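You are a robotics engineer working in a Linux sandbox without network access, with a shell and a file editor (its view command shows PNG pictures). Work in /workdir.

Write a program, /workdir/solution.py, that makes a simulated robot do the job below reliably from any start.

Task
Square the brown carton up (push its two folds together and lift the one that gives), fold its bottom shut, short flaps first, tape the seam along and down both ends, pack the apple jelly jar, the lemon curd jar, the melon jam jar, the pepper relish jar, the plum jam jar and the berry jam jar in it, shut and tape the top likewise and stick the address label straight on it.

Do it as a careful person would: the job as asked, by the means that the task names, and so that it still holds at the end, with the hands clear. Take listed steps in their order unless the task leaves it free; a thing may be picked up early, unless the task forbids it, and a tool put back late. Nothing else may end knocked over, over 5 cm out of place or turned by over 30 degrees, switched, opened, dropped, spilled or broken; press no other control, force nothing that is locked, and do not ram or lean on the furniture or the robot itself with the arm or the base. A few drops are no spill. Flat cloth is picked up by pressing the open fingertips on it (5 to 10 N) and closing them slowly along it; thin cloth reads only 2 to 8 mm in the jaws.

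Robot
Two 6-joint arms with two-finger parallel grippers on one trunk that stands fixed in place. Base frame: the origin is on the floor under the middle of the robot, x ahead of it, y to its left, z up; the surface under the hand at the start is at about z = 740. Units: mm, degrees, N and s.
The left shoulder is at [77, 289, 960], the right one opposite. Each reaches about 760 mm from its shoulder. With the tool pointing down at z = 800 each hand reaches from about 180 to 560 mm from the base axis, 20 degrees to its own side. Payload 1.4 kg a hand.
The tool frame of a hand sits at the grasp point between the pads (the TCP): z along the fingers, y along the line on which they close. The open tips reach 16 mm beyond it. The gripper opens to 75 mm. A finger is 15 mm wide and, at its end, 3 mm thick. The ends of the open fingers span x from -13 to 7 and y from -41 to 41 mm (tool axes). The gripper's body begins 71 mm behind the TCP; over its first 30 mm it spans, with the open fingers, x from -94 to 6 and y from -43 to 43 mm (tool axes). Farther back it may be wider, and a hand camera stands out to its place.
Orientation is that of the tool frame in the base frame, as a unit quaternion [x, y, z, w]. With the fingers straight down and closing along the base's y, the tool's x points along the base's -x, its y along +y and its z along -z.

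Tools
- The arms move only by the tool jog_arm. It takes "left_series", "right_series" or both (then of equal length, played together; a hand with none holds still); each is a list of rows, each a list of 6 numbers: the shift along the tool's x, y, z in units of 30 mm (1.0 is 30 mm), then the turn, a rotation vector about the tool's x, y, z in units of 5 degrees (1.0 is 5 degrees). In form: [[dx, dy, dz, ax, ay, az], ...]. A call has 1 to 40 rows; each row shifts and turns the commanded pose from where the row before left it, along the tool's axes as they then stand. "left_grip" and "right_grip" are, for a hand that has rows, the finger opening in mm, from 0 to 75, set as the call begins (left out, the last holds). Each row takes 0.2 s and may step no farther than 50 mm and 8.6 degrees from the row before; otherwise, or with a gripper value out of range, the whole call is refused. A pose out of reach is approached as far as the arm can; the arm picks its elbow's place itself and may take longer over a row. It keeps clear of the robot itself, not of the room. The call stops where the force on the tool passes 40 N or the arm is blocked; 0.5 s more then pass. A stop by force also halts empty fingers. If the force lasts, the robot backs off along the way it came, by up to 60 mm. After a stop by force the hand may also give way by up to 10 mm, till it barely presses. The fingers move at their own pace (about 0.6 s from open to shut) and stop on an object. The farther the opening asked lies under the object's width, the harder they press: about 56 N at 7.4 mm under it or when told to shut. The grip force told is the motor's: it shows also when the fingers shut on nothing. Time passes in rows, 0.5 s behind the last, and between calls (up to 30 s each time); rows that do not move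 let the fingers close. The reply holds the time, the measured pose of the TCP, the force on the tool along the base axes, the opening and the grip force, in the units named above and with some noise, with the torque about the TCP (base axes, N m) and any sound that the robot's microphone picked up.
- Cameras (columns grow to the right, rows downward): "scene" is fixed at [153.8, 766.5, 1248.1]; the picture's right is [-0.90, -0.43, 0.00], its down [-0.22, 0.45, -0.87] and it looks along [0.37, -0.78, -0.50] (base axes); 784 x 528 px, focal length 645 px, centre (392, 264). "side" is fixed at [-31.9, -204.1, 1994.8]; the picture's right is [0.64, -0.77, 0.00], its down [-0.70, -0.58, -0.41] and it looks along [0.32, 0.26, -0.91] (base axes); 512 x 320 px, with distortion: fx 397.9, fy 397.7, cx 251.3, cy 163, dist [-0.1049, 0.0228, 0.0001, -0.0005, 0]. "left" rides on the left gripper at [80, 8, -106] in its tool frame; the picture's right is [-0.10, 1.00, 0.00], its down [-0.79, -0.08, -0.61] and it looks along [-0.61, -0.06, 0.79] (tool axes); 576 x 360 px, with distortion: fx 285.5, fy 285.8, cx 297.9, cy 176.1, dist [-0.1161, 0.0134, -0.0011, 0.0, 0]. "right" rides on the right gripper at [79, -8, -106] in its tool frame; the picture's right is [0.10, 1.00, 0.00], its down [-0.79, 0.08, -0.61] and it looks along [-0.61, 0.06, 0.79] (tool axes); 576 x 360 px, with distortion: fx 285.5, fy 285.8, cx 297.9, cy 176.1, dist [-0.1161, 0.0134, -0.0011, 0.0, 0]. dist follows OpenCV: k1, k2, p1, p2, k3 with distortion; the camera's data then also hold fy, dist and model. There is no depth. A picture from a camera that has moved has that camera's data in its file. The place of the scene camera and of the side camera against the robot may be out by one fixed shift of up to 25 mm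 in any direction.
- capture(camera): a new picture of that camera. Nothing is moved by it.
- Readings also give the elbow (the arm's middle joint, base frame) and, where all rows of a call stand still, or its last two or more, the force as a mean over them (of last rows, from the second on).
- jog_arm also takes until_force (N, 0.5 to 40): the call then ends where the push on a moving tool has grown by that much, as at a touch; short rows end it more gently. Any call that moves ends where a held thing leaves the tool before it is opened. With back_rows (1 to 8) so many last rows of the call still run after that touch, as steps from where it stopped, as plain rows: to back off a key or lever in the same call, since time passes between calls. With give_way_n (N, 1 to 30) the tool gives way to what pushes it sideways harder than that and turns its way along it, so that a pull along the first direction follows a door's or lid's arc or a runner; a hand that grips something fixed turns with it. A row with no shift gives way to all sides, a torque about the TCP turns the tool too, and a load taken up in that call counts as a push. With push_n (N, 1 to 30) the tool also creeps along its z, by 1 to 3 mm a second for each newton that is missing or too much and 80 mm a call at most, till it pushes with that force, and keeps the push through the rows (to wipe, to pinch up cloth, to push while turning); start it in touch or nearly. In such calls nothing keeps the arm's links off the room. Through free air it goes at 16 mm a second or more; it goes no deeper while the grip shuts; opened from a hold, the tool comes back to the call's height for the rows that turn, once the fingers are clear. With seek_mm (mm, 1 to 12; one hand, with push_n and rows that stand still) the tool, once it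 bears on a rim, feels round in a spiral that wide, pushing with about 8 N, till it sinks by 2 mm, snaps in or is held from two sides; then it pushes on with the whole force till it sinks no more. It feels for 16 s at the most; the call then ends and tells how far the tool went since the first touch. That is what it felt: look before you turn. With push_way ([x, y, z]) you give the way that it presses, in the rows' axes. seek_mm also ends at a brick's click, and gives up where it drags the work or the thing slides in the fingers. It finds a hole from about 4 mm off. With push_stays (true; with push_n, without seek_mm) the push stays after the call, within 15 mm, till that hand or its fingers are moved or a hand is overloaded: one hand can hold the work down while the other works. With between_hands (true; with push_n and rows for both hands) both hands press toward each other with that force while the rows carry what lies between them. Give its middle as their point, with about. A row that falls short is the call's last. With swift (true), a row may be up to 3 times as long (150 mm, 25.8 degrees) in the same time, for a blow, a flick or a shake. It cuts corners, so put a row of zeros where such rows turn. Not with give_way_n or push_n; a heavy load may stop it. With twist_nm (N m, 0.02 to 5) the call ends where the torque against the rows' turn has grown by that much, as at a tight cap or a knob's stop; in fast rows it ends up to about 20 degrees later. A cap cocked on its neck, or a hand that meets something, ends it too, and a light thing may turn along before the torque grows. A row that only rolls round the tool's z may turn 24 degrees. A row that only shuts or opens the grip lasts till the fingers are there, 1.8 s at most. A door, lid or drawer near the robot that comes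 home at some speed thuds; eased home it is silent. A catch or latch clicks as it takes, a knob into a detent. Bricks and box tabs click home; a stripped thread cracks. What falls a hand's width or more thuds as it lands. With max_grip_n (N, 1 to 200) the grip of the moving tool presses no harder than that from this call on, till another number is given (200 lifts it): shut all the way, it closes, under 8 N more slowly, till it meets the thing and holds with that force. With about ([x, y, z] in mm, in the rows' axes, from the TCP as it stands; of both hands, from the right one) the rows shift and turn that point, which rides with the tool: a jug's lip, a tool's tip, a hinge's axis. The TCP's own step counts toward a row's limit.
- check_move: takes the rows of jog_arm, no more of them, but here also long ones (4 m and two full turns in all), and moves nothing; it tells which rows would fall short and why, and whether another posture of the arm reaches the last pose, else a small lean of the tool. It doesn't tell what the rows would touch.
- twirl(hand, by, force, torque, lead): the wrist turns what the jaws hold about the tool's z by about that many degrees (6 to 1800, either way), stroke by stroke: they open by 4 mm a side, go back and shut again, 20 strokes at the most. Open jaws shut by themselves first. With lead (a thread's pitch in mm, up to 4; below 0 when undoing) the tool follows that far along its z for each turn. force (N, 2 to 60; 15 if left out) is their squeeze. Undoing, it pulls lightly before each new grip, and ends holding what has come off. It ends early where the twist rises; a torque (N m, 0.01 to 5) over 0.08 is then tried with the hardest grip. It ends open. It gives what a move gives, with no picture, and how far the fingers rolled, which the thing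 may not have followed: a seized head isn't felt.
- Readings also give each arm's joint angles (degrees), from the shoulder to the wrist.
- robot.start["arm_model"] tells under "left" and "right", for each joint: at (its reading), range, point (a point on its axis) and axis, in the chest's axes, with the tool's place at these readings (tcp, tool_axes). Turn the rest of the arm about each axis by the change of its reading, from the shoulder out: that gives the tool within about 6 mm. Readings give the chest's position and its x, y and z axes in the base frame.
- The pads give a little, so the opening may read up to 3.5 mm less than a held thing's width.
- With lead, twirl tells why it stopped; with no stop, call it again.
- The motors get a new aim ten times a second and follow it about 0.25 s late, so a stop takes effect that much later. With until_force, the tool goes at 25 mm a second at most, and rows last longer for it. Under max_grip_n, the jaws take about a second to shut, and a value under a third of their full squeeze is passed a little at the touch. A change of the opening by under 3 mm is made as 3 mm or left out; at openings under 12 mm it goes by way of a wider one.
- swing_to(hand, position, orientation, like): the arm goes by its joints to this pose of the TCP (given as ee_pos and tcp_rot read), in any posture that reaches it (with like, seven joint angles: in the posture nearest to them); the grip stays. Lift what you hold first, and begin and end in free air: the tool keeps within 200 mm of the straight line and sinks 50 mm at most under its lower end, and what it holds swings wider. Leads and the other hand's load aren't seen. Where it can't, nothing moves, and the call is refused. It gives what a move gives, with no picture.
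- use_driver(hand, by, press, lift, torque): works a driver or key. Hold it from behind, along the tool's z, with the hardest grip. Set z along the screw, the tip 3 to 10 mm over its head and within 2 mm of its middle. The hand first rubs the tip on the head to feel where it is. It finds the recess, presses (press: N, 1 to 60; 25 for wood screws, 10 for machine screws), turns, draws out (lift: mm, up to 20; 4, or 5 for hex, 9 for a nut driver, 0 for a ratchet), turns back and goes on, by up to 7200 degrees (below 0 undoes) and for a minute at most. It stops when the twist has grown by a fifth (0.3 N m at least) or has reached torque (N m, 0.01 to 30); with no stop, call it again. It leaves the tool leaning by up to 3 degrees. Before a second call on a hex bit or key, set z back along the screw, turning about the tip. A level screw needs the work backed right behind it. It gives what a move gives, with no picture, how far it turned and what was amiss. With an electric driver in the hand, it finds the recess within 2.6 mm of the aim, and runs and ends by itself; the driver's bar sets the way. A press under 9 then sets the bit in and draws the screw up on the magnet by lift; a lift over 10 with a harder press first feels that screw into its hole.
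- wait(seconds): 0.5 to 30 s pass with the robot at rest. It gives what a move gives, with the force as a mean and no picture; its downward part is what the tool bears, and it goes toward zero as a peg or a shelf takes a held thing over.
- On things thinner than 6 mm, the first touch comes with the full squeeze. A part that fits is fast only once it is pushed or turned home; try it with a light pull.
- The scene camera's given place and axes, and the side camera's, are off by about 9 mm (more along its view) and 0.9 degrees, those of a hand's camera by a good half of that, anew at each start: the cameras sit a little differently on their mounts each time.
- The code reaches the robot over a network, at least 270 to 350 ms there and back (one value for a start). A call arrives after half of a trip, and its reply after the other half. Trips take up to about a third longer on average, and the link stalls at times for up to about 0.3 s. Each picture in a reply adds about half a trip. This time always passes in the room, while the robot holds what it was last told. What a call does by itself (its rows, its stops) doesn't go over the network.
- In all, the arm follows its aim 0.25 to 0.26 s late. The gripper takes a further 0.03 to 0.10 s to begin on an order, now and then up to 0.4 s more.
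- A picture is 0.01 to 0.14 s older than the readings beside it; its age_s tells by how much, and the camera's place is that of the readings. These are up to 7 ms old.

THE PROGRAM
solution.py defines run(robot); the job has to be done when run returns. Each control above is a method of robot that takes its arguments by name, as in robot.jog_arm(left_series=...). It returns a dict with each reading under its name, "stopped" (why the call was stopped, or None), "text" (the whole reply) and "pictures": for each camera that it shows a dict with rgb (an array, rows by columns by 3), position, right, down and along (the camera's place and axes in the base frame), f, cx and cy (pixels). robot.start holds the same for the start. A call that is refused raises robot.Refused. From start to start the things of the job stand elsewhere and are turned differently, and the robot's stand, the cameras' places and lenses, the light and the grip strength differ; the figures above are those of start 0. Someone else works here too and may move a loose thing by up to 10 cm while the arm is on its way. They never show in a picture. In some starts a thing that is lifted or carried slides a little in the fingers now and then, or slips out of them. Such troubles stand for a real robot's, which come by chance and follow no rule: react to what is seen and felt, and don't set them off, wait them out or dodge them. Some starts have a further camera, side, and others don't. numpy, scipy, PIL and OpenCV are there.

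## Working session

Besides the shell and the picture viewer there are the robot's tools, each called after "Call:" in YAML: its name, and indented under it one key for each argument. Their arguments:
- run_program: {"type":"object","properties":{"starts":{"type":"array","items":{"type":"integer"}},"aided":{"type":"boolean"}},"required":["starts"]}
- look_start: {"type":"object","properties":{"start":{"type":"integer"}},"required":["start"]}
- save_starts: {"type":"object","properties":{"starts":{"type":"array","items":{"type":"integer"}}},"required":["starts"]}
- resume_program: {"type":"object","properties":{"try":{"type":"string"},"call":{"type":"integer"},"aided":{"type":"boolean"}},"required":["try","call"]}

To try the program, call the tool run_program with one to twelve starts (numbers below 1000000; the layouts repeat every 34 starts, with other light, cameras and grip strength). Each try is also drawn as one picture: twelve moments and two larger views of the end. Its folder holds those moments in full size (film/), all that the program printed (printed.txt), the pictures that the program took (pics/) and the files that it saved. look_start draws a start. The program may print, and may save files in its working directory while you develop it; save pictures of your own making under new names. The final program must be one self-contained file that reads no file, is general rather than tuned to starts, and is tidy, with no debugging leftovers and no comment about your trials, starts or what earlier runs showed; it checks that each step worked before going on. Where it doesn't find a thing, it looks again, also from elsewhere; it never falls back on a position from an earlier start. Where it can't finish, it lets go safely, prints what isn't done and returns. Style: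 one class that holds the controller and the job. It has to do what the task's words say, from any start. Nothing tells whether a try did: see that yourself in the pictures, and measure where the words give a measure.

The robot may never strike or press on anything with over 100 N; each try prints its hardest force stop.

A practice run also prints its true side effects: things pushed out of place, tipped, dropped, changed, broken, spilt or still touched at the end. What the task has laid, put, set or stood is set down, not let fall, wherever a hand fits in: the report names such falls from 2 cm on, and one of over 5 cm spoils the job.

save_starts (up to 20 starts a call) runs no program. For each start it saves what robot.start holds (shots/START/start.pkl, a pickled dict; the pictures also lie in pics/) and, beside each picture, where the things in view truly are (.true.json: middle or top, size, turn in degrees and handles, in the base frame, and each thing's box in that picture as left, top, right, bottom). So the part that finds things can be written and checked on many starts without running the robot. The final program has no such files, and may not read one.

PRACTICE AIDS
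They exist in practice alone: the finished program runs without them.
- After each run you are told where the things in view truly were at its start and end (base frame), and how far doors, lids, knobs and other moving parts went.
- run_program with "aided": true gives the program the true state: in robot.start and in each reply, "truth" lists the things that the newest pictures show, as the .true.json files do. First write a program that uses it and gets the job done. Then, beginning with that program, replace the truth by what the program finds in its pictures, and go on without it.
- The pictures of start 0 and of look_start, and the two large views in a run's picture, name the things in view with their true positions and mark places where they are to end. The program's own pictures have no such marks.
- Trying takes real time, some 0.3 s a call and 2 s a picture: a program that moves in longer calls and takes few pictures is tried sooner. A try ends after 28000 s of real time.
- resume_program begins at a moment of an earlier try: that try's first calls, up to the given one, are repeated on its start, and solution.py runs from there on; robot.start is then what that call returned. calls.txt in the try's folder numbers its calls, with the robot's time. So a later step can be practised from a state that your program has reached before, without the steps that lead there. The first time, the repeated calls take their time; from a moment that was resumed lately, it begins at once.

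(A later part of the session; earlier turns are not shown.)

Call:
run_program:
  starts: [113,114,115,116,117,118,119,120,121,122,123,124]
  aided: false

```text
start 113: the program ran to its end; ended at 2228 s after 807 calls; force stops 1, the hardest at 40 N; side effects: none; picture: runs/129_start113/film.png
truly, at the start (base frame, mm): brown carton middle [376.0, 148.0, 742.0], turned -97.0 degrees; apple jelly jar middle [259.0, -185.0, 761.0], turned -93.0 degrees; brown carton inside top [331.0, 153.0, 818.0], turned -97.0 degrees; lemon curd jar middle [225.0, -277.0, 761.0], turned 136.0 degrees; melon jam jar middle [343.0, -172.0, 761.0], turned -81.0 degrees; pepper relish jar middle [414.0, -270.0, 761.0], turned -149.0 degrees; plum jam jar middle [479.0, -151.0, 761.0], turned -56.0 degrees; berry jam jar middle [582.0, 12.0, 761.0], turned 27.0 degrees; address label middle [591.0, -245.0, 815.0], turned -90.0 degrees; brown carton back bottom flap middle [269.0, 10.0, 751.0], turned to 0.0 degrees (shut 90.0, open 0.0); brown carton front bottom flap middle [287.0, 159.0, 742.0], turned to 0.0 degrees (shut 90.0, open 0.0); brown carton right bottom flap middle [269.0, -20.0, 744.0], turned to -0.0 degrees (shut 90.0, open 0.0); brown carton left bottom flap middle [295.0, 188.0, 748.0], turned to 0.0 degrees (shut 90.0, open 0.0); brown carton back wall middle [357.0, -1.0, 751.0], turned to 178.0 degrees (shut 90.0, open 0.0); brown carton right wall middle [353.0, -31.0, 744.0], turned to 2.0 degrees (shut 90.0, open 0.0); brown carton left wall middle [379.0, 178.0, 748.0], turned to 2.0 degrees (shut 90.0, open 0.0)
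truly, at the end (base frame, mm): brown carton middle [515.0, 35.0, 792.0], turned -92.0 degrees; apple jelly jar middle [472.0, 96.0, 769.0], turned 168.0 degrees; brown carton inside top [438.0, 37.0, 748.0], turned -92.0 degrees; lemon curd jar middle [400.0, 101.0, 769.0], turned -3.0 degrees; melon jam jar middle [402.0, -35.0, 769.0], turned 0.0 degrees; pepper relish jar middle [478.0, -38.0, 769.0], turned -147.0 degrees; plum jam jar middle [400.0, 38.0, 765.0], turned -149.0 degrees; berry jam jar middle [471.0, 38.0, 765.0], turned -125.0 degrees; address label middle [468.0, 34.0, 845.0], turned -2.0 degrees; brown carton right wall middle [435.0, -73.0, 792.0], turned to 87.4 degrees (shut 90.0, open 0.0); brown carton right top flap middle [435.0, -35.0, 839.0], turned to 89.8 degrees (shut 90.0, open 0.0); label feeder middle [617.0, -245.0, 777.0], turned -90.0 degrees; brown carton back top flap middle [399.0, 31.0, 843.0], turned to 89.9 degrees (shut 90.0, open 0.0); red tape gun middle [410.0, 353.0, 769.0], turned 5.0 degrees; brown carton back wall middle [361.0, 32.0, 792.0], turned to 92.6 degrees (shut 90.0, open 0.0); brown carton left top flap middle [441.0, 102.0, 839.0], turned to 89.8 degrees (shut 90.0, open 0.0)
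truly, parts that move: brown carton back bottom flap turns from 90 (shut) to 0 (open) degrees: 0 at the start, -9.2 to 90.3 on the way, 90 at the end; brown carton front bottom flap turns from 90 (shut) to 0 (open) degrees: 0 at the start, -1.5 to 90.3 on the way, 90 at the end; brown carton right bottom flap turns from 90 (shut) to 0 (open) degrees: -0 at the start, -0 to 124.6 on the way, 89.7 at the end; brown carton left bottom flap turns from 90 (shut) to 0 (open) degrees: 0 at the start, 0 to 133 on the way, 89.7 at the end; brown carton back wall turns from 90 (shut) to 0 (open) degrees: 178 at the start, 77.5 to 178 on the way, 92.6 at the end; brown carton right wall turns from 90 (shut) to 0 (open) degrees: 2 at the start, 2 to 102.5 on the way, 87.4 at the end; brown carton left wall turns from 90 (shut) to 0 (open) degrees: 2 at the start, 2 to 102.6 on the way, 87.4 at the end; brown carton right top flap turns from 90 (shut) to 0 (open) degrees: -0 at the start, -0.3 to 129 on the way, 89.8 at the end
At 506 s, try 1 to square the carton up failed: stopped in row 4 (right hand): the force on the tool passed its limit at 40 N (the readings are from after the stop); the commanded pose is now the measured one.
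The carton is packed, taped and labelled.

start 114: the program ran to its end; ended at 2251 s after 785 calls; force stops 1, the hardest at 40 N; side effects: none; picture: runs/129_start114/film.png
truly, at the start (base frame, mm): apple jelly jar middle [292.0, -156.0, 761.0], turned 164.0 degrees; brown carton inside top [499.0, 113.0, 818.0], turned 166.0 degrees; lemon curd jar middle [295.0, -234.0, 761.0], turned -170.0 degrees; melon jam jar middle [410.0, -122.0, 761.0], turned 83.0 degrees; pepper relish jar middle [495.0, -101.0, 761.0], turned 97.0 degrees; plum jam jar middle [658.0, -37.0, 761.0], turned -10.0 degrees; berry jam jar middle [420.0, -225.0, 761.0], turned -60.0 degrees; address label middle [588.0, -220.0, 815.0], turned -90.0 degrees; brown carton back wall middle [343.0, 105.0, 751.0], turned to 178.0 degrees (shut 90.0, open 0.0); brown carton back top flap middle [322.0, 18.0, 751.0], turned to 0.0 degrees (shut 90.0, open 0.0); brown carton right top flap middle [294.0, 29.0, 744.0], turned to -0.0 degrees (shut 90.0, open 0.0); brown carton back bottom flap middle [364.0, 191.0, 751.0], turned to 0.0 degrees (shut 90.0, open 0.0); brown carton right bottom flap middle [334.0, 194.0, 744.0], turned to -0.0 degrees (shut 90.0, open 0.0); brown carton front top flap middle [468.0, -17.0, 742.0], turned to 0.0 degrees (shut 90.0, open 0.0); brown carton left wall middle [518.0, 62.0, 748.0], turned to 2.0 degrees (shut 90.0, open 0.0); brown carton left top flap middle [498.0, -20.0, 748.0], turned to 0.0 degrees (shut 90.0, open 0.0)
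truly, at the end (base frame, mm): brown carton middle [493.0, 68.0, 792.0], turned -92.0 degrees; apple jelly jar middle [452.0, 130.0, 769.0], turned 36.0 degrees; lemon curd jar middle [380.0, 132.0, 769.0], turned -107.0 degrees; melon jam jar middle [458.0, -6.0, 769.0], turned -149.0 degrees; pepper relish jar middle [384.0, 70.0, 765.0], turned 117.0 degrees; plum jam jar middle [464.0, 72.0, 765.0], turned -158.0 degrees; berry jam jar middle [384.0, -3.0, 769.0], turned 109.0 degrees; address label middle [446.0, 65.0, 845.0], turned -1.0 degrees; brown carton left top flap middle [420.0, 136.0, 839.0], turned to 89.8 degrees (shut 90.0, open 0.0); brown carton left wall middle [419.0, 174.0, 792.0], turned to 87.4 degrees (shut 90.0, open 0.0); red tape gun middle [514.0, 318.0, 769.0], turned -8.0 degrees; brown carton back top flap middle [378.0, 65.0, 843.0], turned to 89.9 degrees (shut 90.0, open 0.0); brown carton left bottom flap middle [420.0, 136.0, 745.0], turned to 89.7 degrees (shut 90.0, open 0.0); brown carton front top flap middle [455.0, 69.0, 843.0], turned to 90.1 degrees (shut 90.0, open 0.0); brown carton back wall middle [340.0, 66.0, 792.0], turned to 92.6 degrees (shut 90.0, open 0.0); brown carton right wall middle [413.0, -39.0, 792.0], turned to 87.4 degrees (shut 90.0, open 0.0)
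truly, parts that move: brown carton back wall turns from 90 (shut) to 0 (open) degrees: 178 at the start, 80 to 178 on the way, 92.6 at the end; brown carton back top flap turns from 90 (shut) to 0 (open) degrees: 0 at the start, -0.4 to 90.5 on the way, 89.9 at the end; brown carton right top flap turns from 90 (shut) to 0 (open) degrees: -0 at the start, -0 to 129 on the way, 89.8 at the end; brown carton back bottom flap turns from 90 (shut) to 0 (open) degrees: 0 at the start, -14.2 to 90.3 on the way, 90 at the end; brown carton right bottom flap turns from 90 (shut) to 0 (open) degrees: -0 at the start, -0.7 to 125.4 on the way, 89.7 at the end; brown carton front top flap turns from 90 (shut) to 0 (open) degrees: 0 at the start, -0.5 to 90.3 on the way, 90.1 at the end; brown carton left wall turns from 90 (shut) to 0 (open) degrees: 2 at the start, 2 to 100 on the way, 87.4 at the end; brown carton left top flap turns from 90 (shut) to 0 (open) degrees: 0 at the start, -1.4 to 129 on the way, 89.8 at the end
At 589 s, try 1 to square the carton up failed: stopped in row 4 (right hand): the force on the tool passed its limit at 40 N (the readings are from after the stop); the commanded pose is now the measured one.
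The carton is packed, taped and labelled.

start 115: the program ran to its end; ended at 3157 s after 1222 calls; force stops 1, the hardest at 40 N; side effects: none; picture: runs/129_start115/film.png
truly, at the start (base frame, mm): brown carton middle [505.0, 239.0, 742.0], turned -126.0 degrees; apple jelly jar middle [523.0, -91.0, 761.0], turned -99.0 degrees; brown carton inside top [469.0, 266.0, 818.0], turned -126.0 degrees; lemon curd jar middle [316.0, -167.0, 761.0], turned 134.0 degrees; melon jam jar middle [368.0, -53.0, 761.0], turned -84.0 degrees; pepper relish jar middle [404.0, -157.0, 761.0], turned -46.0 degrees; plum jam jar middle [694.0, 64.0, 761.0], turned -57.0 degrees; berry jam jar middle [485.0, -170.0, 761.0], turned -86.0 degrees; address label middle [637.0, -102.0, 815.0], turned -64.0 degrees; brown carton back bottom flap middle [345.0, 170.0, 751.0], turned to 0.0 degrees (shut 90.0, open 0.0); brown carton right bottom flap middle [330.0, 144.0, 744.0], turned to -0.0 degrees (shut 90.0, open 0.0); brown carton back wall middle [417.0, 118.0, 751.0], turned to 178.0 degrees (shut 90.0, open 0.0); brown carton right wall middle [399.0, 93.0, 744.0], turned to 2.0 degrees (shut 90.0, open 0.0); brown carton right top flap middle [468.0, 44.0, 744.0], turned to -0.0 degrees (shut 90.0, open 0.0); brown carton back top flap middle [489.0, 66.0, 751.0], turned to 0.0 degrees (shut 90.0, open 0.0); brown carton front bottom flap middle [433.0, 292.0, 742.0], turned to 0.0 degrees (shut 90.0, open 0.0)
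truly, at the end (base frame, mm): brown carton middle [468.0, 113.0, 792.0], turned -91.0 degrees; apple jelly jar middle [359.0, 112.0, 765.0], turned 54.0 degrees; brown carton inside top [391.0, 114.0, 748.0], turned -91.0 degrees; lemon curd jar middle [352.0, 177.0, 769.0], turned -47.0 degrees; melon jam jar middle [358.0, 37.0, 769.0], turned 88.0 degrees; pepper relish jar middle [426.0, 178.0, 769.0], turned -56.0 degrees; plum jam jar middle [433.0, 115.0, 765.0], turned 136.0 degrees; berry jam jar middle [436.0, 40.0, 769.0], turned -58.0 degrees; address label middle [657.0, -92.0, 816.0], turned -76.0 degrees; brown carton left top flap middle [394.0, 179.0, 839.0], turned to 90.0 degrees (shut 90.0, open 0.0); brown carton left wall middle [392.0, 217.0, 792.0], turned to 87.4 degrees (shut 90.0, open 0.0); brown carton back top flap middle [352.0, 108.0, 843.0], turned to 90.3 degrees (shut 90.0, open 0.0); brown carton front top flap middle [430.0, 113.0, 843.0], turned to 90.0 degrees (shut 90.0, open 0.0); brown carton left bottom flap middle [394.0, 179.0, 745.0], turned to 89.7 degrees (shut 90.0, open 0.0); brown carton back wall middle [314.0, 108.0, 792.0], turned to 92.6 degrees (shut 90.0, open 0.0); brown carton right top flap middle [389.0, 42.0, 839.0], turned to 90.0 degrees (shut 90.0, open 0.0)
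truly, parts that move: brown carton back bottom flap turns from 90 (shut) to 0 (open) degrees: 0 at the start, -15.2 to 90.1 on the way, 90 at the end; brown carton right bottom flap turns from 90 (shut) to 0 (open) degrees: -0 at the start, -0.7 to 125.1 on the way, 89.7 at the end; brown carton back wall turns from 90 (shut) to 0 (open) degrees: 178 at the start, 78 to 178 on the way, 92.6 at the end; brown carton right wall turns from 90 (shut) to 0 (open) degrees: 2 at the start, 2 to 102 on the way, 87.4 at the end; brown carton right top flap turns from 90 (shut) to 0 (open) degrees: -0 at the start, -0.7 to 129 on the way, 90 at the end; brown carton back top flap turns from 90 (shut) to 0 (open) degrees: 0 at the start, -1.1 to 90.3 on the way, 90.3 at the end; brown carton front bottom flap turns from 90 (shut) to 0 (open) degrees: 0 at the start, -1.1 to 90.3 on the way, 90 at the end; brown carton left bottom flap turns from 90 (shut) to 0 (open) degrees: 0 at the start, 0 to 138.1 on the way, 89.7 at the end
At 426 s, try 1 to move the jars aside failed: the left hand is held up.
At 500 s, try 2 to move the jars aside failed: the right hand is held up.
At 545 s, try 3 to move the jars aside failed: stopped in row 3 (left hand): the arm was blocked (hand on something outside); the commanded pose is now the measured one.
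At 616 s, try 4 to move the jars aside failed: the right hand is held up.
At 658 s, try 5 to move the jars aside failed: stopped in row 7 (left hand): the force on the tool passed its limit at 40 N (the readings are from after the stop); the commanded pose is now the measured one.
At 706 s, try 6 to move the jars aside failed: the left hand's fingers did not get about the plum jam.
At 746 s, try 7 to move the jars aside failed: stopped in row 3 (left hand): the arm was blocked (hand on something outside); the commanded pose is now the measured one.
At 1415 s, try 1 to tape the bottom failed: the tape does not stick all along.
At 1573 s, try 2 to tape the bottom failed: the tape does not stick all along.
At 2226 s, try 1 to pack the jars failed: stopped in row 4 (right hand): the held thing left the tool; the commanded pose is now the measured one.
At 2274 s, try 2 to pack the jars failed: stopped in row 4 (right hand): the held thing left the tool; the commanded pose is now the measured one.
At 2864 s, try 1 to stick the label on failed: the right hand missed the address label.
At 2905 s, try 2 to stick the label on failed: the right hand missed the address label.
At 2947 s, try 3 to stick the label on failed: the right hand missed the address label.
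At 2987 s, try 4 to stick the label on failed: the right hand missed the address label.
At 3024 s, try 5 to stick the label on failed: the right hand missed the address label.
At 3063 s, try 6 to stick the label on failed: the right hand missed the address label.
At 3101 s, try 7 to stick the label on failed: the right hand missed the address label.
At 3139 s, try 8 to stick the label on failed: the right hand missed the address label.
Not done: stick the label on; see that the label is straight; draw the hands back.

start 116: the program ran to its end; ended at 2232 s after 792 calls; force stops 1, the hardest at 40 N; side effects: none; picture: runs/129_start116/film.png
truly, at the start (base frame, mm): brown carton middle [408.0, 242.0, 742.0], turned -66.0 degrees; apple jelly jar middle [362.0, -87.0, 761.0], turned -83.0 degrees; brown carton inside top [368.0, 224.0, 818.0], turned -66.0 degrees; lemon curd jar middle [404.0, -214.0, 761.0], turned -111.0 degrees; melon jam jar middle [506.0, -49.0, 761.0], turned -79.0 degrees; pepper relish jar middle [565.0, -132.0, 761.0], turned 32.0 degrees; plum jam jar middle [671.0, 26.0, 761.0], turned 173.0 degrees; berry jam jar middle [544.0, -216.0, 761.0], turned 103.0 degrees; address label middle [666.0, -154.0, 815.0], turned -72.0 degrees; brown carton back bottom flap middle [388.0, 69.0, 751.0], turned to 0.0 degrees (shut 90.0, open 0.0); brown carton front bottom flap middle [327.0, 206.0, 742.0], turned to 0.0 degrees (shut 90.0, open 0.0); brown carton left bottom flap middle [318.0, 236.0, 748.0], turned to 0.0 degrees (shut 90.0, open 0.0); brown carton back wall middle [469.0, 105.0, 751.0], turned to 178.0 degrees (shut 90.0, open 0.0); brown carton left wall middle [396.0, 270.0, 748.0], turned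 to 2.0 degrees (shut 90.0, open 0.0); brown carton back top flap middle [550.0, 141.0, 751.0], turned to 0.0 degrees (shut 90.0, open 0.0); brown carton front top flap middle [490.0, 278.0, 742.0], turned to 0.0 degrees (shut 90.0, open 0.0)
truly, at the end (base frame, mm): brown carton middle [485.0, 75.0, 792.0], turned -91.0 degrees; apple jelly jar middle [443.0, 141.0, 769.0], turned 170.0 degrees; brown carton inside top [408.0, 76.0, 748.0], turned -91.0 degrees; lemon curd jar middle [370.0, 139.0, 769.0], turned 5.0 degrees; melon jam jar middle [457.0, -2.0, 769.0], turned -142.0 degrees; pepper relish jar middle [373.0, 76.0, 765.0], turned -149.0 degrees; plum jam jar middle [445.0, 73.0, 765.0], turned -147.0 degrees; berry jam jar middle [378.0, -2.0, 769.0], turned -137.0 degrees; address label middle [440.0, 74.0, 846.0], turned 0.0 degrees; brown carton left top flap middle [410.0, 141.0, 839.0], turned to 89.8 degrees (shut 90.0, open 0.0); brown carton left wall middle [409.0, 179.0, 792.0], turned to 87.4 degrees (shut 90.0, open 0.0); brown carton back top flap middle [370.0, 70.0, 843.0], turned to 89.9 degrees (shut 90.0, open 0.0); brown carton front top flap middle [447.0, 75.0, 843.0], turned to 90.1 degrees (shut 90.0, open 0.0); brown carton right wall middle [407.0, -34.0, 792.0], turned to 87.4 degrees (shut 90.0, open 0.0); brown carton left bottom flap middle [410.0, 141.0, 745.0], turned to 89.7 degrees (shut 90.0, open 0.0); brown carton right top flap middle [406.0, 4.0, 839.0], turned to 89.8 degrees (shut 90.0, open 0.0)
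truly, parts that move: brown carton back bottom flap turns from 90 (shut) to 0 (open) degrees: 0 at the start, -9.6 to 90.3 on the way, 90 at the end; brown carton front bottom flap turns from 90 (shut) to 0 (open) degrees: 0 at the start, -1.1 to 90.3 on the way, 90 at the end; brown carton left bottom flap turns from 90 (shut) to 0 (open) degrees: 0 at the start, 0 to 135.5 on the way, 89.7 at the end; brown carton back wall turns from 90 (shut) to 0 (open) degrees: 178 at the start, 77.3 to 178 on the way, 92.6 at the end; brown carton left wall turns from 90 (shut) to 0 (open) degrees: 2 at the start, 2 to 102.7 on the way, 87.4 at the end; brown carton back top flap turns from 90 (shut) to 0 (open) degrees: 0 at the start, -0.6 to 90.4 on the way, 89.9 at the end; brown carton front top flap turns from 90 (shut) to 0 (open) degrees: 0 at the start, -1.3 to 90.3 on the way, 90.1 at the end; brown carton left top flap turns from 90 (shut) to 0 (open) degrees: 0 at the start, -1.8 to 129 on the way, 89.8 at the end
At 534 s, try 1 to square the carton up failed: stopped in row 4 (right hand): the force on the tool passed its limit at 40 N (the readings are from after the stop); the commanded pose is now the measured one.
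The carton is packed, taped and labelled.

start 117: the program ran to its end; ended at 2254 s after 808 calls; force stops 0; side effects: none; picture: runs/129_start117/film.png
truly, at the start (base frame, mm): brown carton middle [499.0, 122.0, 742.0], turned -69.0 degrees; apple jelly jar middle [355.0, -206.0, 761.0], turned 47.0 degrees; brown carton inside top [457.0, 106.0, 818.0], turned -69.0 degrees; lemon curd jar middle [336.0, -303.0, 761.0], turned 95.0 degrees; melon jam jar middle [505.0, -176.0, 761.0], turned -66.0 degrees; pepper relish jar middle [430.0, -321.0, 761.0], turned 117.0 degrees; plum jam jar middle [686.0, -121.0, 761.0], turned 120.0 degrees; berry jam jar middle [528.0, -265.0, 761.0], turned -63.0 degrees; address label middle [674.0, -254.0, 815.0], turned -76.0 degrees; brown carton left bottom flap middle [409.0, 120.0, 748.0], turned to 0.0 degrees (shut 90.0, open 0.0); brown carton front bottom flap middle [416.0, 90.0, 742.0], turned to 0.0 degrees (shut 90.0, open 0.0); brown carton back bottom flap middle [468.0, -50.0, 751.0], turned to 0.0 degrees (shut 90.0, open 0.0); brown carton right bottom flap middle [483.0, -77.0, 744.0], turned to -0.0 degrees (shut 90.0, open 0.0); brown carton left wall middle [488.0, 150.0, 748.0], turned to 2.0 degrees (shut 90.0, open 0.0); brown carton back wall middle [552.0, -19.0, 751.0], turned to 178.0 degrees (shut 90.0, open 0.0); label feeder middle [700.0, -247.0, 777.0], turned -76.0 degrees
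truly, at the end (base frame, mm): brown carton middle [493.0, 63.0, 792.0], turned -90.0 degrees; apple jelly jar middle [450.0, 131.0, 769.0], turned 91.0 degrees; brown carton inside top [416.0, 62.0, 748.0], turned -90.0 degrees; lemon curd jar middle [380.0, 116.0, 769.0], turned 30.0 degrees; melon jam jar middle [459.0, -16.0, 769.0], turned -155.0 degrees; pepper relish jar middle [384.0, -14.0, 769.0], turned 67.0 degrees; plum jam jar middle [451.0, 55.0, 765.0], turned -55.0 degrees; berry jam jar middle [380.0, 57.0, 765.0], turned -148.0 degrees; address label middle [444.0, 61.0, 845.0], turned 0.0 degrees; brown carton left top flap middle [417.0, 128.0, 839.0], turned to 89.7 degrees (shut 90.0, open 0.0); brown carton left wall middle [415.0, 166.0, 792.0], turned to 87.4 degrees (shut 90.0, open 0.0); red tape gun middle [502.0, 338.0, 769.0], turned 2.0 degrees; brown carton right wall middle [417.0, -48.0, 792.0], turned to 87.4 degrees (shut 90.0, open 0.0); brown carton right top flap middle [415.0, -10.0, 839.0], turned to 89.7 degrees (shut 90.0, open 0.0); brown carton back top flap middle [378.0, 56.0, 843.0], turned to 89.9 degrees (shut 90.0, open 0.0); brown carton front top flap middle [455.0, 63.0, 843.0], turned to 90.0 degrees (shut 90.0, open 0.0)
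truly, parts that move: brown carton left bottom flap turns from 90 (shut) to 0 (open) degrees: 0 at the start, 0 to 135.3 on the way, 89.7 at the end; brown carton front bottom flap turns from 90 (shut) to 0 (open) degrees: 0 at the start, -1.5 to 90.3 on the way, 90 at the end; brown carton back bottom flap turns from 90 (shut) to 0 (open) degrees: 0 at the start, -9.1 to 90.3 on the way, 90 at the end; brown carton right bottom flap turns from 90 (shut) to 0 (open) degrees: -0 at the start, -0 to 121.2 on the way, 89.7 at the end; brown carton left wall turns from 90 (shut) to 0 (open) degrees: 2 at the start, 2 to 100.4 on the way, 87.4 at the end; brown carton back wall turns from 90 (shut) to 0 (open) degrees: 178 at the start, 79.6 to 178 on the way, 92.6 at the end; brown carton left top flap turns from 90 (shut) to 0 (open) degrees: 0 at the start, -1.6 to 129 on the way, 89.7 at the end; brown carton front top flap turns from 90 (shut) to 0 (open) degrees: 0 at the start, -1.3 to 90.3 on the way, 90 at the end
At 1698 s, try 1 to fold the top's right flap failed: a short flap does not go down.
The carton is packed, taped and labelled.

start 118: the program ran to its end; ended at 2084 s after 768 calls; force stops 0; side effects: none; picture: runs/129_start118/film.png
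truly, at the start (base frame, mm): brown carton middle [479.0, 241.0, 742.0], turned -93.0 degrees; apple jelly jar middle [298.0, -89.0, 761.0], turned 149.0 degrees; brown carton inside top [434.0, 243.0, 818.0], turned -93.0 degrees; lemon curd jar middle [266.0, 18.0, 761.0], turned 91.0 degrees; melon jam jar middle [460.0, -77.0, 761.0], turned -60.0 degrees; pepper relish jar middle [490.0, -206.0, 761.0], turned -59.0 degrees; plum jam jar middle [628.0, 35.0, 761.0], turned 65.0 degrees; berry jam jar middle [272.0, -233.0, 761.0], turned -92.0 degrees; address label middle [627.0, -169.0, 815.0], turned -89.0 degrees; brown carton back bottom flap middle [382.0, 96.0, 751.0], turned to 0.0 degrees (shut 90.0, open 0.0); brown carton right bottom flap middle [384.0, 66.0, 744.0], turned to -0.0 degrees (shut 90.0, open 0.0); brown carton back wall middle [470.0, 91.0, 751.0], turned to 178.0 degrees (shut 90.0, open 0.0); brown carton front bottom flap middle [390.0, 246.0, 742.0], turned to 0.0 degrees (shut 90.0, open 0.0); brown carton left bottom flap middle [396.0, 276.0, 748.0], turned to 0.0 degrees (shut 90.0, open 0.0); brown carton left wall middle [480.0, 271.0, 748.0], turned to 2.0 degrees (shut 90.0, open 0.0); brown carton back top flap middle [559.0, 86.0, 751.0], turned to 0.0 degrees (shut 90.0, open 0.0)
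truly, at the end (base frame, mm): brown carton middle [479.0, 64.0, 792.0], turned -93.0 degrees; apple jelly jar middle [441.0, 131.0, 769.0], turned 11.0 degrees; lemon curd jar middle [370.0, -7.0, 769.0], turned -40.0 degrees; melon jam jar middle [372.0, 75.0, 767.0], turned 151.0 degrees; pepper relish jar middle [448.0, -6.0, 769.0], turned 18.0 degrees; plum jam jar middle [443.0, 67.0, 765.0], turned -23.0 degrees; berry jam jar middle [367.0, 132.0, 769.0], turned 9.0 degrees; address label middle [430.0, 68.0, 846.0], turned -2.0 degrees; brown carton left top flap middle [407.0, 133.0, 839.0], turned to 89.7 degrees (shut 90.0, open 0.0); brown carton left wall middle [407.0, 171.0, 792.0], turned to 87.4 degrees (shut 90.0, open 0.0); red tape gun middle [490.0, 448.0, 769.0], turned 5.0 degrees; brown carton back top flap middle [364.0, 63.0, 843.0], turned to 89.9 degrees (shut 90.0, open 0.0); brown carton right wall middle [397.0, -42.0, 792.0], turned to 87.4 degrees (shut 90.0, open 0.0); brown carton front top flap middle [441.0, 66.0, 843.0], turned to 89.9 degrees (shut 90.0, open 0.0); brown carton right top flap middle [397.0, -4.0, 839.0], turned to 89.7 degrees (shut 90.0, open 0.0); brown carton left bottom flap middle [407.0, 133.0, 745.0], turned to 89.7 degrees (shut 90.0, open 0.0)
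truly, parts that move: brown carton back bottom flap turns from 90 (shut) to 0 (open) degrees: 0 at the start, -9.7 to 90.3 on the way, 90 at the end; brown carton right bottom flap turns from 90 (shut) to 0 (open) degrees: -0 at the start, -0 to 125.9 on the way, 89.7 at the end; brown carton back wall turns from 90 (shut) to 0 (open) degrees: 178 at the start, 78.4 to 178 on the way, 92.6 at the end; brown carton front bottom flap turns from 90 (shut) to 0 (open) degrees: 0 at the start, -1.1 to 90.3 on the way, 90 at the end; brown carton left bottom flap turns from 90 (shut) to 0 (open) degrees: 0 at the start, 0 to 138.3 on the way, 89.7 at the end; brown carton left wall turns from 90 (shut) to 0 (open) degrees: 2 at the start, 2 to 101.6 on the way, 87.4 at the end; brown carton back top flap turns from 90 (shut) to 0 (open) degrees: 0 at the start, -0.8 to 90.4 on the way, 89.9 at the end; brown carton left top flap turns from 90 (shut) to 0 (open) degrees: 0 at the start, -2.3 to 129 on the way, 89.7 at the end
At 1301 s, try 1 to pack the jars failed: the right hand missed the lemon curd.
The carton is packed, taped and labelled.

start 119: the program ran to its end; ended at 2215 s after 800 calls; force stops 0; side effects: none; picture: runs/129_start119/film.png
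truly, at the start (base frame, mm): brown carton middle [490.0, 277.0, 742.0], turned -80.0 degrees; apple jelly jar middle [448.0, -34.0, 761.0], turned 71.0 degrees; brown carton inside top [446.0, 269.0, 818.0], turned -80.0 degrees; lemon curd jar middle [361.0, -80.0, 761.0], turned 43.0 degrees; melon jam jar middle [564.0, -48.0, 761.0], turned -75.0 degrees; pepper relish jar middle [446.0, -114.0, 761.0], turned -76.0 degrees; plum jam jar middle [683.0, -2.0, 761.0], turned -38.0 degrees; berry jam jar middle [531.0, -133.0, 761.0], turned -108.0 degrees; address label middle [666.0, -115.0, 815.0], turned -93.0 degrees; brown carton back bottom flap middle [430.0, 113.0, 751.0], turned to 0.0 degrees (shut 90.0, open 0.0); brown carton front bottom flap middle [402.0, 261.0, 742.0], turned to 0.0 degrees (shut 90.0, open 0.0); brown carton right bottom flap middle [439.0, 84.0, 744.0], turned to -0.0 degrees (shut 90.0, open 0.0); brown carton left bottom flap middle [401.0, 291.0, 748.0], turned to 0.0 degrees (shut 90.0, open 0.0); brown carton back wall middle [517.0, 129.0, 751.0], turned to 178.0 degrees (shut 90.0, open 0.0); brown carton left wall middle [484.0, 306.0, 748.0], turned to 2.0 degrees (shut 90.0, open 0.0); brown carton back top flap middle [604.0, 145.0, 751.0], turned to 0.0 degrees (shut 90.0, open 0.0)
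truly, at the end (base frame, mm): brown carton middle [480.0, 150.0, 792.0], turned -90.0 degrees; apple jelly jar middle [374.0, 75.0, 769.0], turned 163.0 degrees; brown carton inside top [403.0, 150.0, 748.0], turned -90.0 degrees; lemon curd jar middle [364.0, 210.0, 769.0], turned 99.0 degrees; melon jam jar middle [373.0, 149.0, 765.0], turned 74.0 degrees; pepper relish jar middle [437.0, 219.0, 769.0], turned 126.0 degrees; plum jam jar middle [443.0, 153.0, 765.0], turned 169.0 degrees; berry jam jar middle [448.0, 80.0, 769.0], turned -88.0 degrees; address label middle [438.0, 151.0, 845.0], turned 1.0 degrees; brown carton left top flap middle [405.0, 215.0, 839.0], turned to 89.8 degrees (shut 90.0, open 0.0); brown carton left wall middle [403.0, 253.0, 792.0], turned to 87.4 degrees (shut 90.0, open 0.0); brown carton back top flap middle [364.0, 143.0, 843.0], turned to 90.0 degrees (shut 90.0, open 0.0); brown carton front top flap middle [442.0, 150.0, 843.0], turned to 90.2 degrees (shut 90.0, open 0.0); brown carton back wall middle [326.0, 143.0, 792.0], turned to 92.6 degrees (shut 90.0, open 0.0); brown carton left bottom flap middle [405.0, 215.0, 745.0], turned to 89.7 degrees (shut 90.0, open 0.0); brown carton right top flap middle [401.0, 78.0, 839.0], turned to 89.8 degrees (shut 90.0, open 0.0)
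truly, parts that move: brown carton back bottom flap turns from 90 (shut) to 0 (open) degrees: 0 at the start, -9.5 to 90.3 on the way, 90 at the end; brown carton front bottom flap turns from 90 (shut) to 0 (open) degrees: 0 at the start, -1.3 to 90.3 on the way, 90 at the end; brown carton right bottom flap turns from 90 (shut) to 0 (open) degrees: -0 at the start, -0 to 123.8 on the way, 89.7 at the end; brown carton left bottom flap turns from 90 (shut) to 0 (open) degrees: 0 at the start, 0 to 136.4 on the way, 89.7 at the end; brown carton back wall turns from 90 (shut) to 0 (open) degrees: 178 at the start, 76 to 178 on the way, 92.6 at the end; brown carton left wall turns from 90 (shut) to 0 (open) degrees: 2 at the start, 2 to 104 on the way, 87.4 at the end; brown carton back top flap turns from 90 (shut) to 0 (open) degrees: 0 at the start, -0.6 to 90.4 on the way, 90 at the end; brown carton left top flap turns from 90 (shut) to 0 (open) degrees: 0 at the start, -2.3 to 129 on the way, 89.8 at the end
The carton is packed, taped and labelled.

start 120: the program ran to its end; ended at 2265 s after 835 calls; force stops 0; side effects: none; picture: runs/129_start120/film.png
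truly, at the start (base frame, mm): brown carton middle [538.0, 154.0, 742.0], turned -105.0 degrees; apple jelly jar middle [493.0, -125.0, 761.0], turned -139.0 degrees; brown carton inside top [495.0, 165.0, 818.0], turned -105.0 degrees; lemon curd jar middle [418.0, -238.0, 761.0], turned -101.0 degrees; melon jam jar middle [718.0, 88.0, 761.0], turned 65.0 degrees; pepper relish jar middle [407.0, -160.0, 761.0], turned -73.0 degrees; plum jam jar middle [625.0, -148.0, 761.0], turned -99.0 degrees; berry jam jar middle [532.0, -276.0, 761.0], turned -78.0 degrees; address label middle [717.0, -204.0, 815.0], turned -100.0 degrees; brown carton back bottom flap middle [414.0, 32.0, 751.0], turned to 0.0 degrees (shut 90.0, open 0.0); brown carton right bottom flap middle [410.0, 2.0, 744.0], turned to -0.0 degrees (shut 90.0, open 0.0); brown carton front bottom flap middle [453.0, 177.0, 742.0], turned to 0.0 degrees (shut 90.0, open 0.0); brown carton left bottom flap middle [464.0, 205.0, 748.0], turned to 0.0 degrees (shut 90.0, open 0.0); brown carton back wall middle [500.0, 9.0, 751.0], turned to 178.0 degrees (shut 90.0, open 0.0); brown carton back top flap middle [586.0, -14.0, 751.0], turned to 0.0 degrees (shut 90.0, open 0.0); brown carton left wall middle [546.0, 183.0, 748.0], turned to 2.0 degrees (shut 90.0, open 0.0)
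truly, at the end (base frame, mm): brown carton middle [491.0, 55.0, 792.0], turned -91.0 degrees; apple jelly jar middle [382.0, -22.0, 769.0], turned 122.0 degrees; brown carton inside top [415.0, 56.0, 748.0], turned -91.0 degrees; lemon curd jar middle [377.0, 121.0, 769.0], turned -97.0 degrees; melon jam jar middle [459.0, 58.0, 765.0], turned -124.0 degrees; pepper relish jar middle [449.0, 118.0, 769.0], turned 6.0 degrees; plum jam jar middle [384.0, 57.0, 765.0], turned 9.0 degrees; berry jam jar middle [463.0, -21.0, 769.0], turned -9.0 degrees; address label middle [443.0, 55.0, 846.0], turned 0.0 degrees; brown carton right wall middle [413.0, -54.0, 792.0], turned to 87.4 degrees (shut 90.0, open 0.0); brown carton right top flap middle [412.0, -16.0, 839.0], turned to 89.7 degrees (shut 90.0, open 0.0); brown carton left top flap middle [417.0, 122.0, 839.0], turned to 89.7 degrees (shut 90.0, open 0.0); brown carton back top flap middle [376.0, 50.0, 843.0], turned to 90.0 degrees (shut 90.0, open 0.0); brown carton left wall middle [416.0, 160.0, 792.0], turned to 87.4 degrees (shut 90.0, open 0.0); brown carton back wall middle [338.0, 51.0, 792.0], turned to 92.6 degrees (shut 90.0, open 0.0); brown carton front top flap middle [453.0, 55.0, 843.0], turned to 90.0 degrees (shut 90.0, open 0.0)
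truly, parts that move: brown carton back bottom flap turns from 90 (shut) to 0 (open) degrees: 0 at the start, -9.7 to 90.3 on the way, 90 at the end; brown carton right bottom flap turns from 90 (shut) to 0 (open) degrees: -0 at the start, -0 to 127.5 on the way, 89.7 at the end; brown carton front bottom flap turns from 90 (shut) to 0 (open) degrees: 0 at the start, -3.6 to 90.3 on the way, 90 at the end; brown carton left bottom flap turns from 90 (shut) to 0 (open) degrees: 0 at the start, 0 to 138.3 on the way, 89.7 at the end; brown carton back wall turns from 90 (shut) to 0 (open) degrees: 178 at the start, 77.1 to 178 on the way, 92.6 at the end; brown carton back top flap turns from 90 (shut) to 0 (open) degrees: 0 at the start, -0.4 to 90.4 on the way, 90 at the end; brown carton left wall turns from 90 (shut) to 0 (open) degrees: 2 at the start, 2 to 102.9 on the way, 87.4 at the end; brown carton left top flap turns from 90 (shut) to 0 (open) degrees: 0 at the start, -1.8 to 129 on the way, 89.7 at the end
At 731 s, try 1 to fold the bottom's right flap failed: the left hand's fingers did not get about the carton's flap.
The carton is packed, taped and labelled.

start 121: the program ran to its end; ended at 2330 s after 849 calls; force stops 0; side effects: none; picture: runs/129_start121/film.png
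truly, at the start (base frame, mm): brown carton middle [470.0, 197.0, 742.0], turned 13.0 degrees; apple jelly jar middle [542.0, -150.0, 761.0], turned -168.0 degrees; brown carton inside top [481.0, 153.0, 818.0], turned 13.0 degrees; lemon curd jar middle [485.0, -62.0, 761.0], turned -92.0 degrees; melon jam jar middle [408.0, 4.0, 761.0], turned -99.0 degrees; pepper relish jar middle [370.0, -166.0, 761.0], turned -4.0 degrees; plum jam jar middle [640.0, 2.0, 761.0], turned -162.0 degrees; berry jam jar middle [324.0, -4.0, 761.0], turned 95.0 degrees; address label middle [665.0, -152.0, 815.0], turned -90.0 degrees; brown carton left wall middle [441.0, 190.0, 748.0], turned to 2.0 degrees (shut 90.0, open 0.0); brown carton left top flap middle [422.0, 272.0, 748.0], turned to 0.0 degrees (shut 90.0, open 0.0); brown carton left bottom flap middle [461.0, 107.0, 748.0], turned to 0.0 degrees (shut 90.0, open 0.0); brown carton front top flap middle [450.0, 283.0, 742.0], turned to 0.0 degrees (shut 90.0, open 0.0); brown carton front bottom flap middle [491.0, 110.0, 742.0], turned to 0.0 degrees (shut 90.0, open 0.0); brown carton back wall middle [616.0, 231.0, 751.0], turned to 178.0 degrees (shut 90.0, open 0.0); brown carton back top flap middle [596.0, 318.0, 751.0], turned to 0.0 degrees (shut 90.0, open 0.0)
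truly, at the end (base frame, mm): brown carton middle [497.0, 112.0, 792.0], turned -92.0 degrees; apple jelly jar middle [391.0, 118.0, 767.0], turned 76.0 degrees; brown carton inside top [420.0, 114.0, 748.0], turned -92.0 degrees; lemon curd jar middle [463.0, 43.0, 769.0], turned -85.0 degrees; melon jam jar middle [387.0, 40.0, 769.0], turned 92.0 degrees; pepper relish jar middle [384.0, 179.0, 769.0], turned -172.0 degrees; plum jam jar middle [467.0, 116.0, 765.0], turned -73.0 degrees; berry jam jar middle [455.0, 181.0, 769.0], turned -151.0 degrees; address label middle [443.0, 93.0, 845.0], turned -1.0 degrees; brown carton left top flap middle [424.0, 180.0, 839.0], turned to 89.8 degrees (shut 90.0, open 0.0); brown carton left wall middle [423.0, 218.0, 792.0], turned to 87.4 degrees (shut 90.0, open 0.0); brown carton back top flap middle [381.0, 109.0, 843.0], turned to 90.1 degrees (shut 90.0, open 0.0); brown carton back wall middle [343.0, 110.0, 792.0], turned to 92.6 degrees (shut 90.0, open 0.0); brown carton front top flap middle [459.0, 113.0, 843.0], turned to 90.0 degrees (shut 90.0, open 0.0); brown carton left bottom flap middle [424.0, 180.0, 745.0], turned to 89.7 degrees (shut 90.0, open 0.0); red tape gun middle [491.0, 436.0, 769.0], turned 1.0 degrees
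truly, parts that move: brown carton left wall turns from 90 (shut) to 0 (open) degrees: 2 at the start, 2 to 102.8 on the way, 87.4 at the end; brown carton left top flap turns from 90 (shut) to 0 (open) degrees: 0 at the start, -2.6 to 129 on the way, 89.8 at the end; brown carton left bottom flap turns from 90 (shut) to 0 (open) degrees: 0 at the start, 0 to 138.4 on the way, 89.7 at the end; brown carton front top flap turns from 90 (shut) to 0 (open) degrees: 0 at the start, -1.2 to 90.3 on the way, 90 at the end; brown carton front bottom flap turns from 90 (shut) to 0 (open) degrees: 0 at the start, -0.8 to 90.3 on the way, 90 at the end; brown carton back wall turns from 90 (shut) to 0 (open) degrees: 178 at the start, 77.3 to 178 on the way, 92.6 at the end; brown carton back top flap turns from 90 (shut) to 0 (open) degrees: 0 at the start, -0.8 to 90.4 on the way, 90.1 at the end; brown carton right top flap turns from 90 (shut) to 0 (open) degrees: -0 at the start, -2.2 to 129 on the way, 89.8 at the end
At 2218 s, try 1 to stick the label on failed: stopped in row 8 (right hand): the held thing left the tool; the commanded pose is now the measured one.
The carton is packed, taped and labelled.

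start 122: the program ran to its end; ended at 2253 s after 800 calls; force stops 0; side effects: none; picture: runs/129_start122/film.png
truly, at the start (base frame, mm): brown carton middle [428.0, 64.0, 742.0], turned -106.0 degrees; apple jelly jar middle [292.0, -207.0, 761.0], turned -109.0 degrees; brown carton inside top [385.0, 76.0, 818.0], turned -106.0 degrees; lemon curd jar middle [303.0, -294.0, 761.0], turned 41.0 degrees; melon jam jar middle [394.0, -239.0, 761.0], turned -81.0 degrees; pepper relish jar middle [475.0, -313.0, 761.0], turned -38.0 degrees; plum jam jar middle [512.0, -210.0, 761.0], turned -101.0 degrees; berry jam jar middle [609.0, -82.0, 761.0], turned 100.0 degrees; address label middle [601.0, -248.0, 815.0], turned -84.0 degrees; brown carton back bottom flap middle [302.0, -56.0, 751.0], turned to 0.0 degrees (shut 90.0, open 0.0); brown carton front bottom flap middle [342.0, 88.0, 742.0], turned to 0.0 degrees (shut 90.0, open 0.0); brown carton right bottom flap middle [298.0, -86.0, 744.0], turned to -0.0 degrees (shut 90.0, open 0.0); brown carton left bottom flap middle [354.0, 116.0, 748.0], turned to 0.0 degrees (shut 90.0, open 0.0); brown carton back wall middle [387.0, -80.0, 751.0], turned to 178.0 degrees (shut 90.0, open 0.0); brown carton right wall middle [379.0, -109.0, 744.0], turned to 2.0 degrees (shut 90.0, open 0.0); brown carton left wall middle [436.0, 93.0, 748.0], turned to 2.0 degrees (shut 90.0, open 0.0)
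truly, at the end (base frame, mm): brown carton middle [481.0, 65.0, 792.0], turned -93.0 degrees; apple jelly jar middle [443.0, 133.0, 769.0], turned -11.0 degrees; brown carton inside top [404.0, 70.0, 748.0], turned -93.0 degrees; lemon curd jar middle [370.0, 136.0, 769.0], turned 119.0 degrees; melon jam jar middle [373.0, 0.0, 769.0], turned -14.0 degrees; pepper relish jar middle [449.0, -7.0, 769.0], turned 52.0 degrees; plum jam jar middle [375.0, 70.0, 765.0], turned -101.0 degrees; berry jam jar middle [453.0, 68.0, 765.0], turned -89.0 degrees; address label middle [431.0, 67.0, 846.0], turned -4.0 degrees; brown carton left top flap middle [410.0, 135.0, 839.0], turned to 89.8 degrees (shut 90.0, open 0.0); brown carton left wall middle [410.0, 173.0, 792.0], turned to 87.4 degrees (shut 90.0, open 0.0); red tape gun middle [483.0, 280.0, 769.0], turned -1.0 degrees; brown carton back top flap middle [365.0, 65.0, 843.0], turned to 89.9 degrees (shut 90.0, open 0.0); brown carton front top flap middle [443.0, 67.0, 843.0], turned to 90.1 degrees (shut 90.0, open 0.0); brown carton right wall middle [398.0, -40.0, 792.0], turned to 87.4 degrees (shut 90.0, open 0.0); brown carton right top flap middle [398.0, -2.0, 839.0], turned to 89.8 degrees (shut 90.0, open 0.0)
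truly, parts that move: brown carton back bottom flap turns from 90 (shut) to 0 (open) degrees: 0 at the start, -16 to 90.3 on the way, 90 at the end; brown carton front bottom flap turns from 90 (shut) to 0 (open) degrees: 0 at the start, -2.1 to 90.3 on the way, 90 at the end; brown carton right bottom flap turns from 90 (shut) to 0 (open) degrees: -0 at the start, -0.7 to 122.4 on the way, 89.7 at the end; brown carton left bottom flap turns from 90 (shut) to 0 (open) degrees: 0 at the start, 0 to 136.5 on the way, 89.7 at the end; brown carton back wall turns from 90 (shut) to 0 (open) degrees: 178 at the start, 77 to 178 on the way, 92.6 at the end; brown carton right wall turns from 90 (shut) to 0 (open) degrees: 2 at the start, 2 to 103 on the way, 87.4 at the end; brown carton left wall turns from 90 (shut) to 0 (open) degrees: 2 at the start, 2 to 103 on the way, 87.4 at the end; brown carton right top flap turns from 90 (shut) to 0 (open) degrees: -0 at the start, -0 to 129 on the way, 89.8 at the end
At 1833 s, try 1 to tack the top failed: the tape does not stick.
The carton is packed, taped and labelled.

start 123: the program ran to its end; ended at 3292 s after 1190 calls; force stops 0; side effects: none; picture: runs/129_start123/film.png
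truly, at the start (base frame, mm): brown carton middle [321.0, 271.0, 742.0], turned -67.0 degrees; apple jelly jar middle [234.0, -20.0, 761.0], turned 175.0 degrees; brown carton inside top [280.0, 254.0, 818.0], turned -67.0 degrees; lemon curd jar middle [243.0, -105.0, 761.0], turned -3.0 degrees; melon jam jar middle [602.0, 97.0, 761.0], turned 95.0 degrees; pepper relish jar middle [349.0, -92.0, 761.0], turned 101.0 degrees; plum jam jar middle [385.0, -13.0, 761.0], turned 91.0 degrees; berry jam jar middle [454.0, -82.0, 761.0], turned -96.0 degrees; address label middle [542.0, -65.0, 815.0], turned -86.0 degrees; brown carton left wall middle [309.0, 299.0, 748.0], turned to 2.0 degrees (shut 90.0, open 0.0); brown carton front top flap middle [402.0, 306.0, 742.0], turned to 0.0 degrees (shut 90.0, open 0.0); brown carton left top flap middle [387.0, 332.0, 748.0], turned to 0.0 degrees (shut 90.0, open 0.0); brown carton back wall middle [380.0, 134.0, 751.0], turned to 178.0 degrees (shut 90.0, open 0.0); brown carton back top flap middle [462.0, 169.0, 751.0], turned to 0.0 degrees (shut 90.0, open 0.0); brown carton left bottom flap middle [231.0, 265.0, 748.0], turned to 0.0 degrees (shut 90.0, open 0.0); brown carton front bottom flap middle [239.0, 236.0, 742.0], turned to 0.0 degrees (shut 90.0, open 0.0)
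truly, at the end (base frame, mm): brown carton middle [458.0, 70.0, 792.0], turned -93.0 degrees; apple jelly jar middle [418.0, 138.0, 769.0], turned 164.0 degrees; brown carton inside top [381.0, 73.0, 748.0], turned -93.0 degrees; lemon curd jar middle [347.0, 138.0, 769.0], turned 168.0 degrees; melon jam jar middle [431.0, 71.0, 765.0], turned -164.0 degrees; pepper relish jar middle [349.0, -2.0, 769.0], turned 81.0 degrees; plum jam jar middle [422.0, -5.0, 769.0], turned 57.0 degrees; berry jam jar middle [352.0, 75.0, 765.0], turned 4.0 degrees; address label middle [542.0, -65.0, 815.0], turned -87.0 degrees; brown carton left top flap middle [386.0, 139.0, 839.0], turned to 89.6 degrees (shut 90.0, open 0.0); brown carton left wall middle [386.0, 177.0, 792.0], turned to 87.4 degrees (shut 90.0, open 0.0); red tape gun middle [459.0, 453.0, 769.0], turned -29.0 degrees; brown carton back top flap middle [342.0, 69.0, 844.0], turned to 88.9 degrees (shut 90.0, open 0.0); brown carton front top flap middle [420.0, 71.0, 845.0], turned to 86.4 degrees (shut 90.0, open 0.0); brown carton right wall middle [376.0, -37.0, 792.0], turned to 87.4 degrees (shut 90.0, open 0.0); brown carton right top flap middle [376.0, 1.0, 839.0], turned to 89.7 degrees (shut 90.0, open 0.0)
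truly, parts that move: brown carton left wall turns from 90 (shut) to 0 (open) degrees: 2 at the start, 2 to 100.8 on the way, 87.4 at the end; brown carton front top flap turns from 90 (shut) to 0 (open) degrees: 0 at the start, -1.1 to 90.3 on the way, 86.4 at the end; brown carton left top flap turns from 90 (shut) to 0 (open) degrees: 0 at the start, -2.3 to 129 on the way, 89.6 at the end; brown carton back wall turns from 90 (shut) to 0 (open) degrees: 178 at the start, 79.2 to 178 on the way, 92.6 at the end; brown carton back top flap turns from 90 (shut) to 0 (open) degrees: 0 at the start, -1.2 to 90.4 on the way, 88.9 at the end; brown carton left bottom flap turns from 90 (shut) to 0 (open) degrees: 0 at the start, 0 to 134.1 on the way, 89.7 at the end; brown carton front bottom flap turns from 90 (shut) to 0 (open) degrees: 0 at the start, -2.1 to 90.3 on the way, 90 at the end; brown carton right bottom flap turns from 90 (shut) to 0 (open) degrees: -0 at the start, -0.5 to 124.2 on the way, 89.7 at the end
At 256 s, try 1 to move the jars aside failed: stopped in row 7 (right hand): the held thing left the tool; the commanded pose is now the measured one.
At 848 s, try 1 to fold the bottom's right flap failed: a short flap does not go down.
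At 2217 s, try 1 to tape the top failed: the left hand is held up.
At 2351 s, try 2 to tape the top failed: the left hand is held up.
At 2517 s, try 3 to tape the top failed: the left hand is held up.
At 2659 s, try 4 to tape the top failed: the left hand is held up.
At 2830 s, try 5 to tape the top failed: the left hand is held up.
At 2971 s, try 6 to tape the top failed: the left hand is held up.
At 3115 s, try 7 to tape the top failed: the left hand is held up.
At 3252 s, try 8 to tape the top failed: the left hand is held up.
Not done: tape the top; put the tape gun back; make room for the label; stick the label on; see that the label is straight; draw the hands back.

start 124: the program ran to its end; ended at 2190 s after 782 calls; force stops 0; side effects: none; picture: runs/129_start124/film.png
truly, at the start (base frame, mm): brown carton middle [430.0, 230.0, 742.0], turned -90.0 degrees; apple jelly jar middle [315.0, -85.0, 761.0], turned -99.0 degrees; brown carton inside top [385.0, 230.0, 818.0], turned -90.0 degrees; lemon curd jar middle [506.0, -85.0, 761.0], turned 92.0 degrees; melon jam jar middle [316.0, -232.0, 761.0], turned 84.0 degrees; pepper relish jar middle [478.0, -168.0, 761.0], turned 172.0 degrees; plum jam jar middle [604.0, 31.0, 761.0], turned -94.0 degrees; berry jam jar middle [388.0, -63.0, 761.0], turned 174.0 degrees; address label middle [600.0, -160.0, 815.0], turned -90.0 degrees; brown carton back bottom flap middle [341.0, 80.0, 751.0], turned to 0.0 degrees (shut 90.0, open 0.0); brown carton front bottom flap middle [341.0, 230.0, 742.0], turned to 0.0 degrees (shut 90.0, open 0.0); brown carton left bottom flap middle [345.0, 260.0, 748.0], turned to 0.0 degrees (shut 90.0, open 0.0); brown carton back wall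 middle [430.0, 80.0, 751.0], turned to 178.0 degrees (shut 90.0, open 0.0); brown carton right wall middle [430.0, 50.0, 744.0], turned to 2.0 degrees (shut 90.0, open 0.0); brown carton left wall middle [430.0, 260.0, 748.0], turned to 2.0 degrees (shut 90.0, open 0.0); brown carton back top flap middle [519.0, 80.0, 751.0], turned to 0.0 degrees (shut 90.0, open 0.0)
truly, at the end (base frame, mm): brown carton middle [497.0, 71.0, 792.0], turned -88.0 degrees; apple jelly jar middle [449.0, 135.0, 769.0], turned -76.0 degrees; brown carton inside top [421.0, 69.0, 748.0], turned -88.0 degrees; lemon curd jar middle [387.0, 67.0, 765.0], turned -158.0 degrees; melon jam jar middle [377.0, 130.0, 769.0], turned 167.0 degrees; pepper relish jar middle [466.0, -9.0, 769.0], turned -105.0 degrees; plum jam jar middle [463.0, 65.0, 765.0], turned 34.0 degrees; berry jam jar middle [392.0, -13.0, 769.0], turned -33.0 degrees; address label middle [449.0, 67.0, 845.0], turned 1.0 degrees; brown carton left top flap middle [420.0, 134.0, 839.0], turned to 89.8 degrees (shut 90.0, open 0.0); brown carton left wall middle [417.0, 172.0, 792.0], turned to 87.4 degrees (shut 90.0, open 0.0); red tape gun middle [448.0, 451.0, 769.0], turned 6.0 degrees; brown carton back top flap middle [382.0, 61.0, 843.0], turned to 89.9 degrees (shut 90.0, open 0.0); brown carton front top flap middle [459.0, 70.0, 843.0], turned to 90.1 degrees (shut 90.0, open 0.0); brown carton right wall middle [424.0, -41.0, 792.0], turned to 87.4 degrees (shut 90.0, open 0.0); brown carton right top flap middle [421.0, -3.0, 839.0], turned to 89.8 degrees (shut 90.0, open 0.0)
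truly, parts that move: brown carton back bottom flap turns from 90 (shut) to 0 (open) degrees: 0 at the start, -9 to 90.3 on the way, 90 at the end; brown carton front bottom flap turns from 90 (shut) to 0 (open) degrees: 0 at the start, -0.6 to 90.3 on the way, 90 at the end; brown carton left bottom flap turns from 90 (shut) to 0 (open) degrees: 0 at the start, 0 to 134.4 on the way, 89.7 at the end; brown carton back wall turns from 90 (shut) to 0 (open) degrees: 178 at the start, 78.6 to 178 on the way, 92.6 at the end; brown carton right wall turns from 90 (shut) to 0 (open) degrees: 2 at the start, 2 to 101.4 on the way, 87.4 at the end; brown carton left wall turns from 90 (shut) to 0 (open) degrees: 2 at the start, 2 to 101.4 on the way, 87.4 at the end; brown carton back top flap turns from 90 (shut) to 0 (open) degrees: 0 at the start, 0 to 90.4 on the way, 89.9 at the end; brown carton left top flap turns from 90 (shut) to 0 (open) degrees: 0 at the start, -1.5 to 127.9 on the way, 89.8 at the end
The carton is packed, taped and labelled.
```

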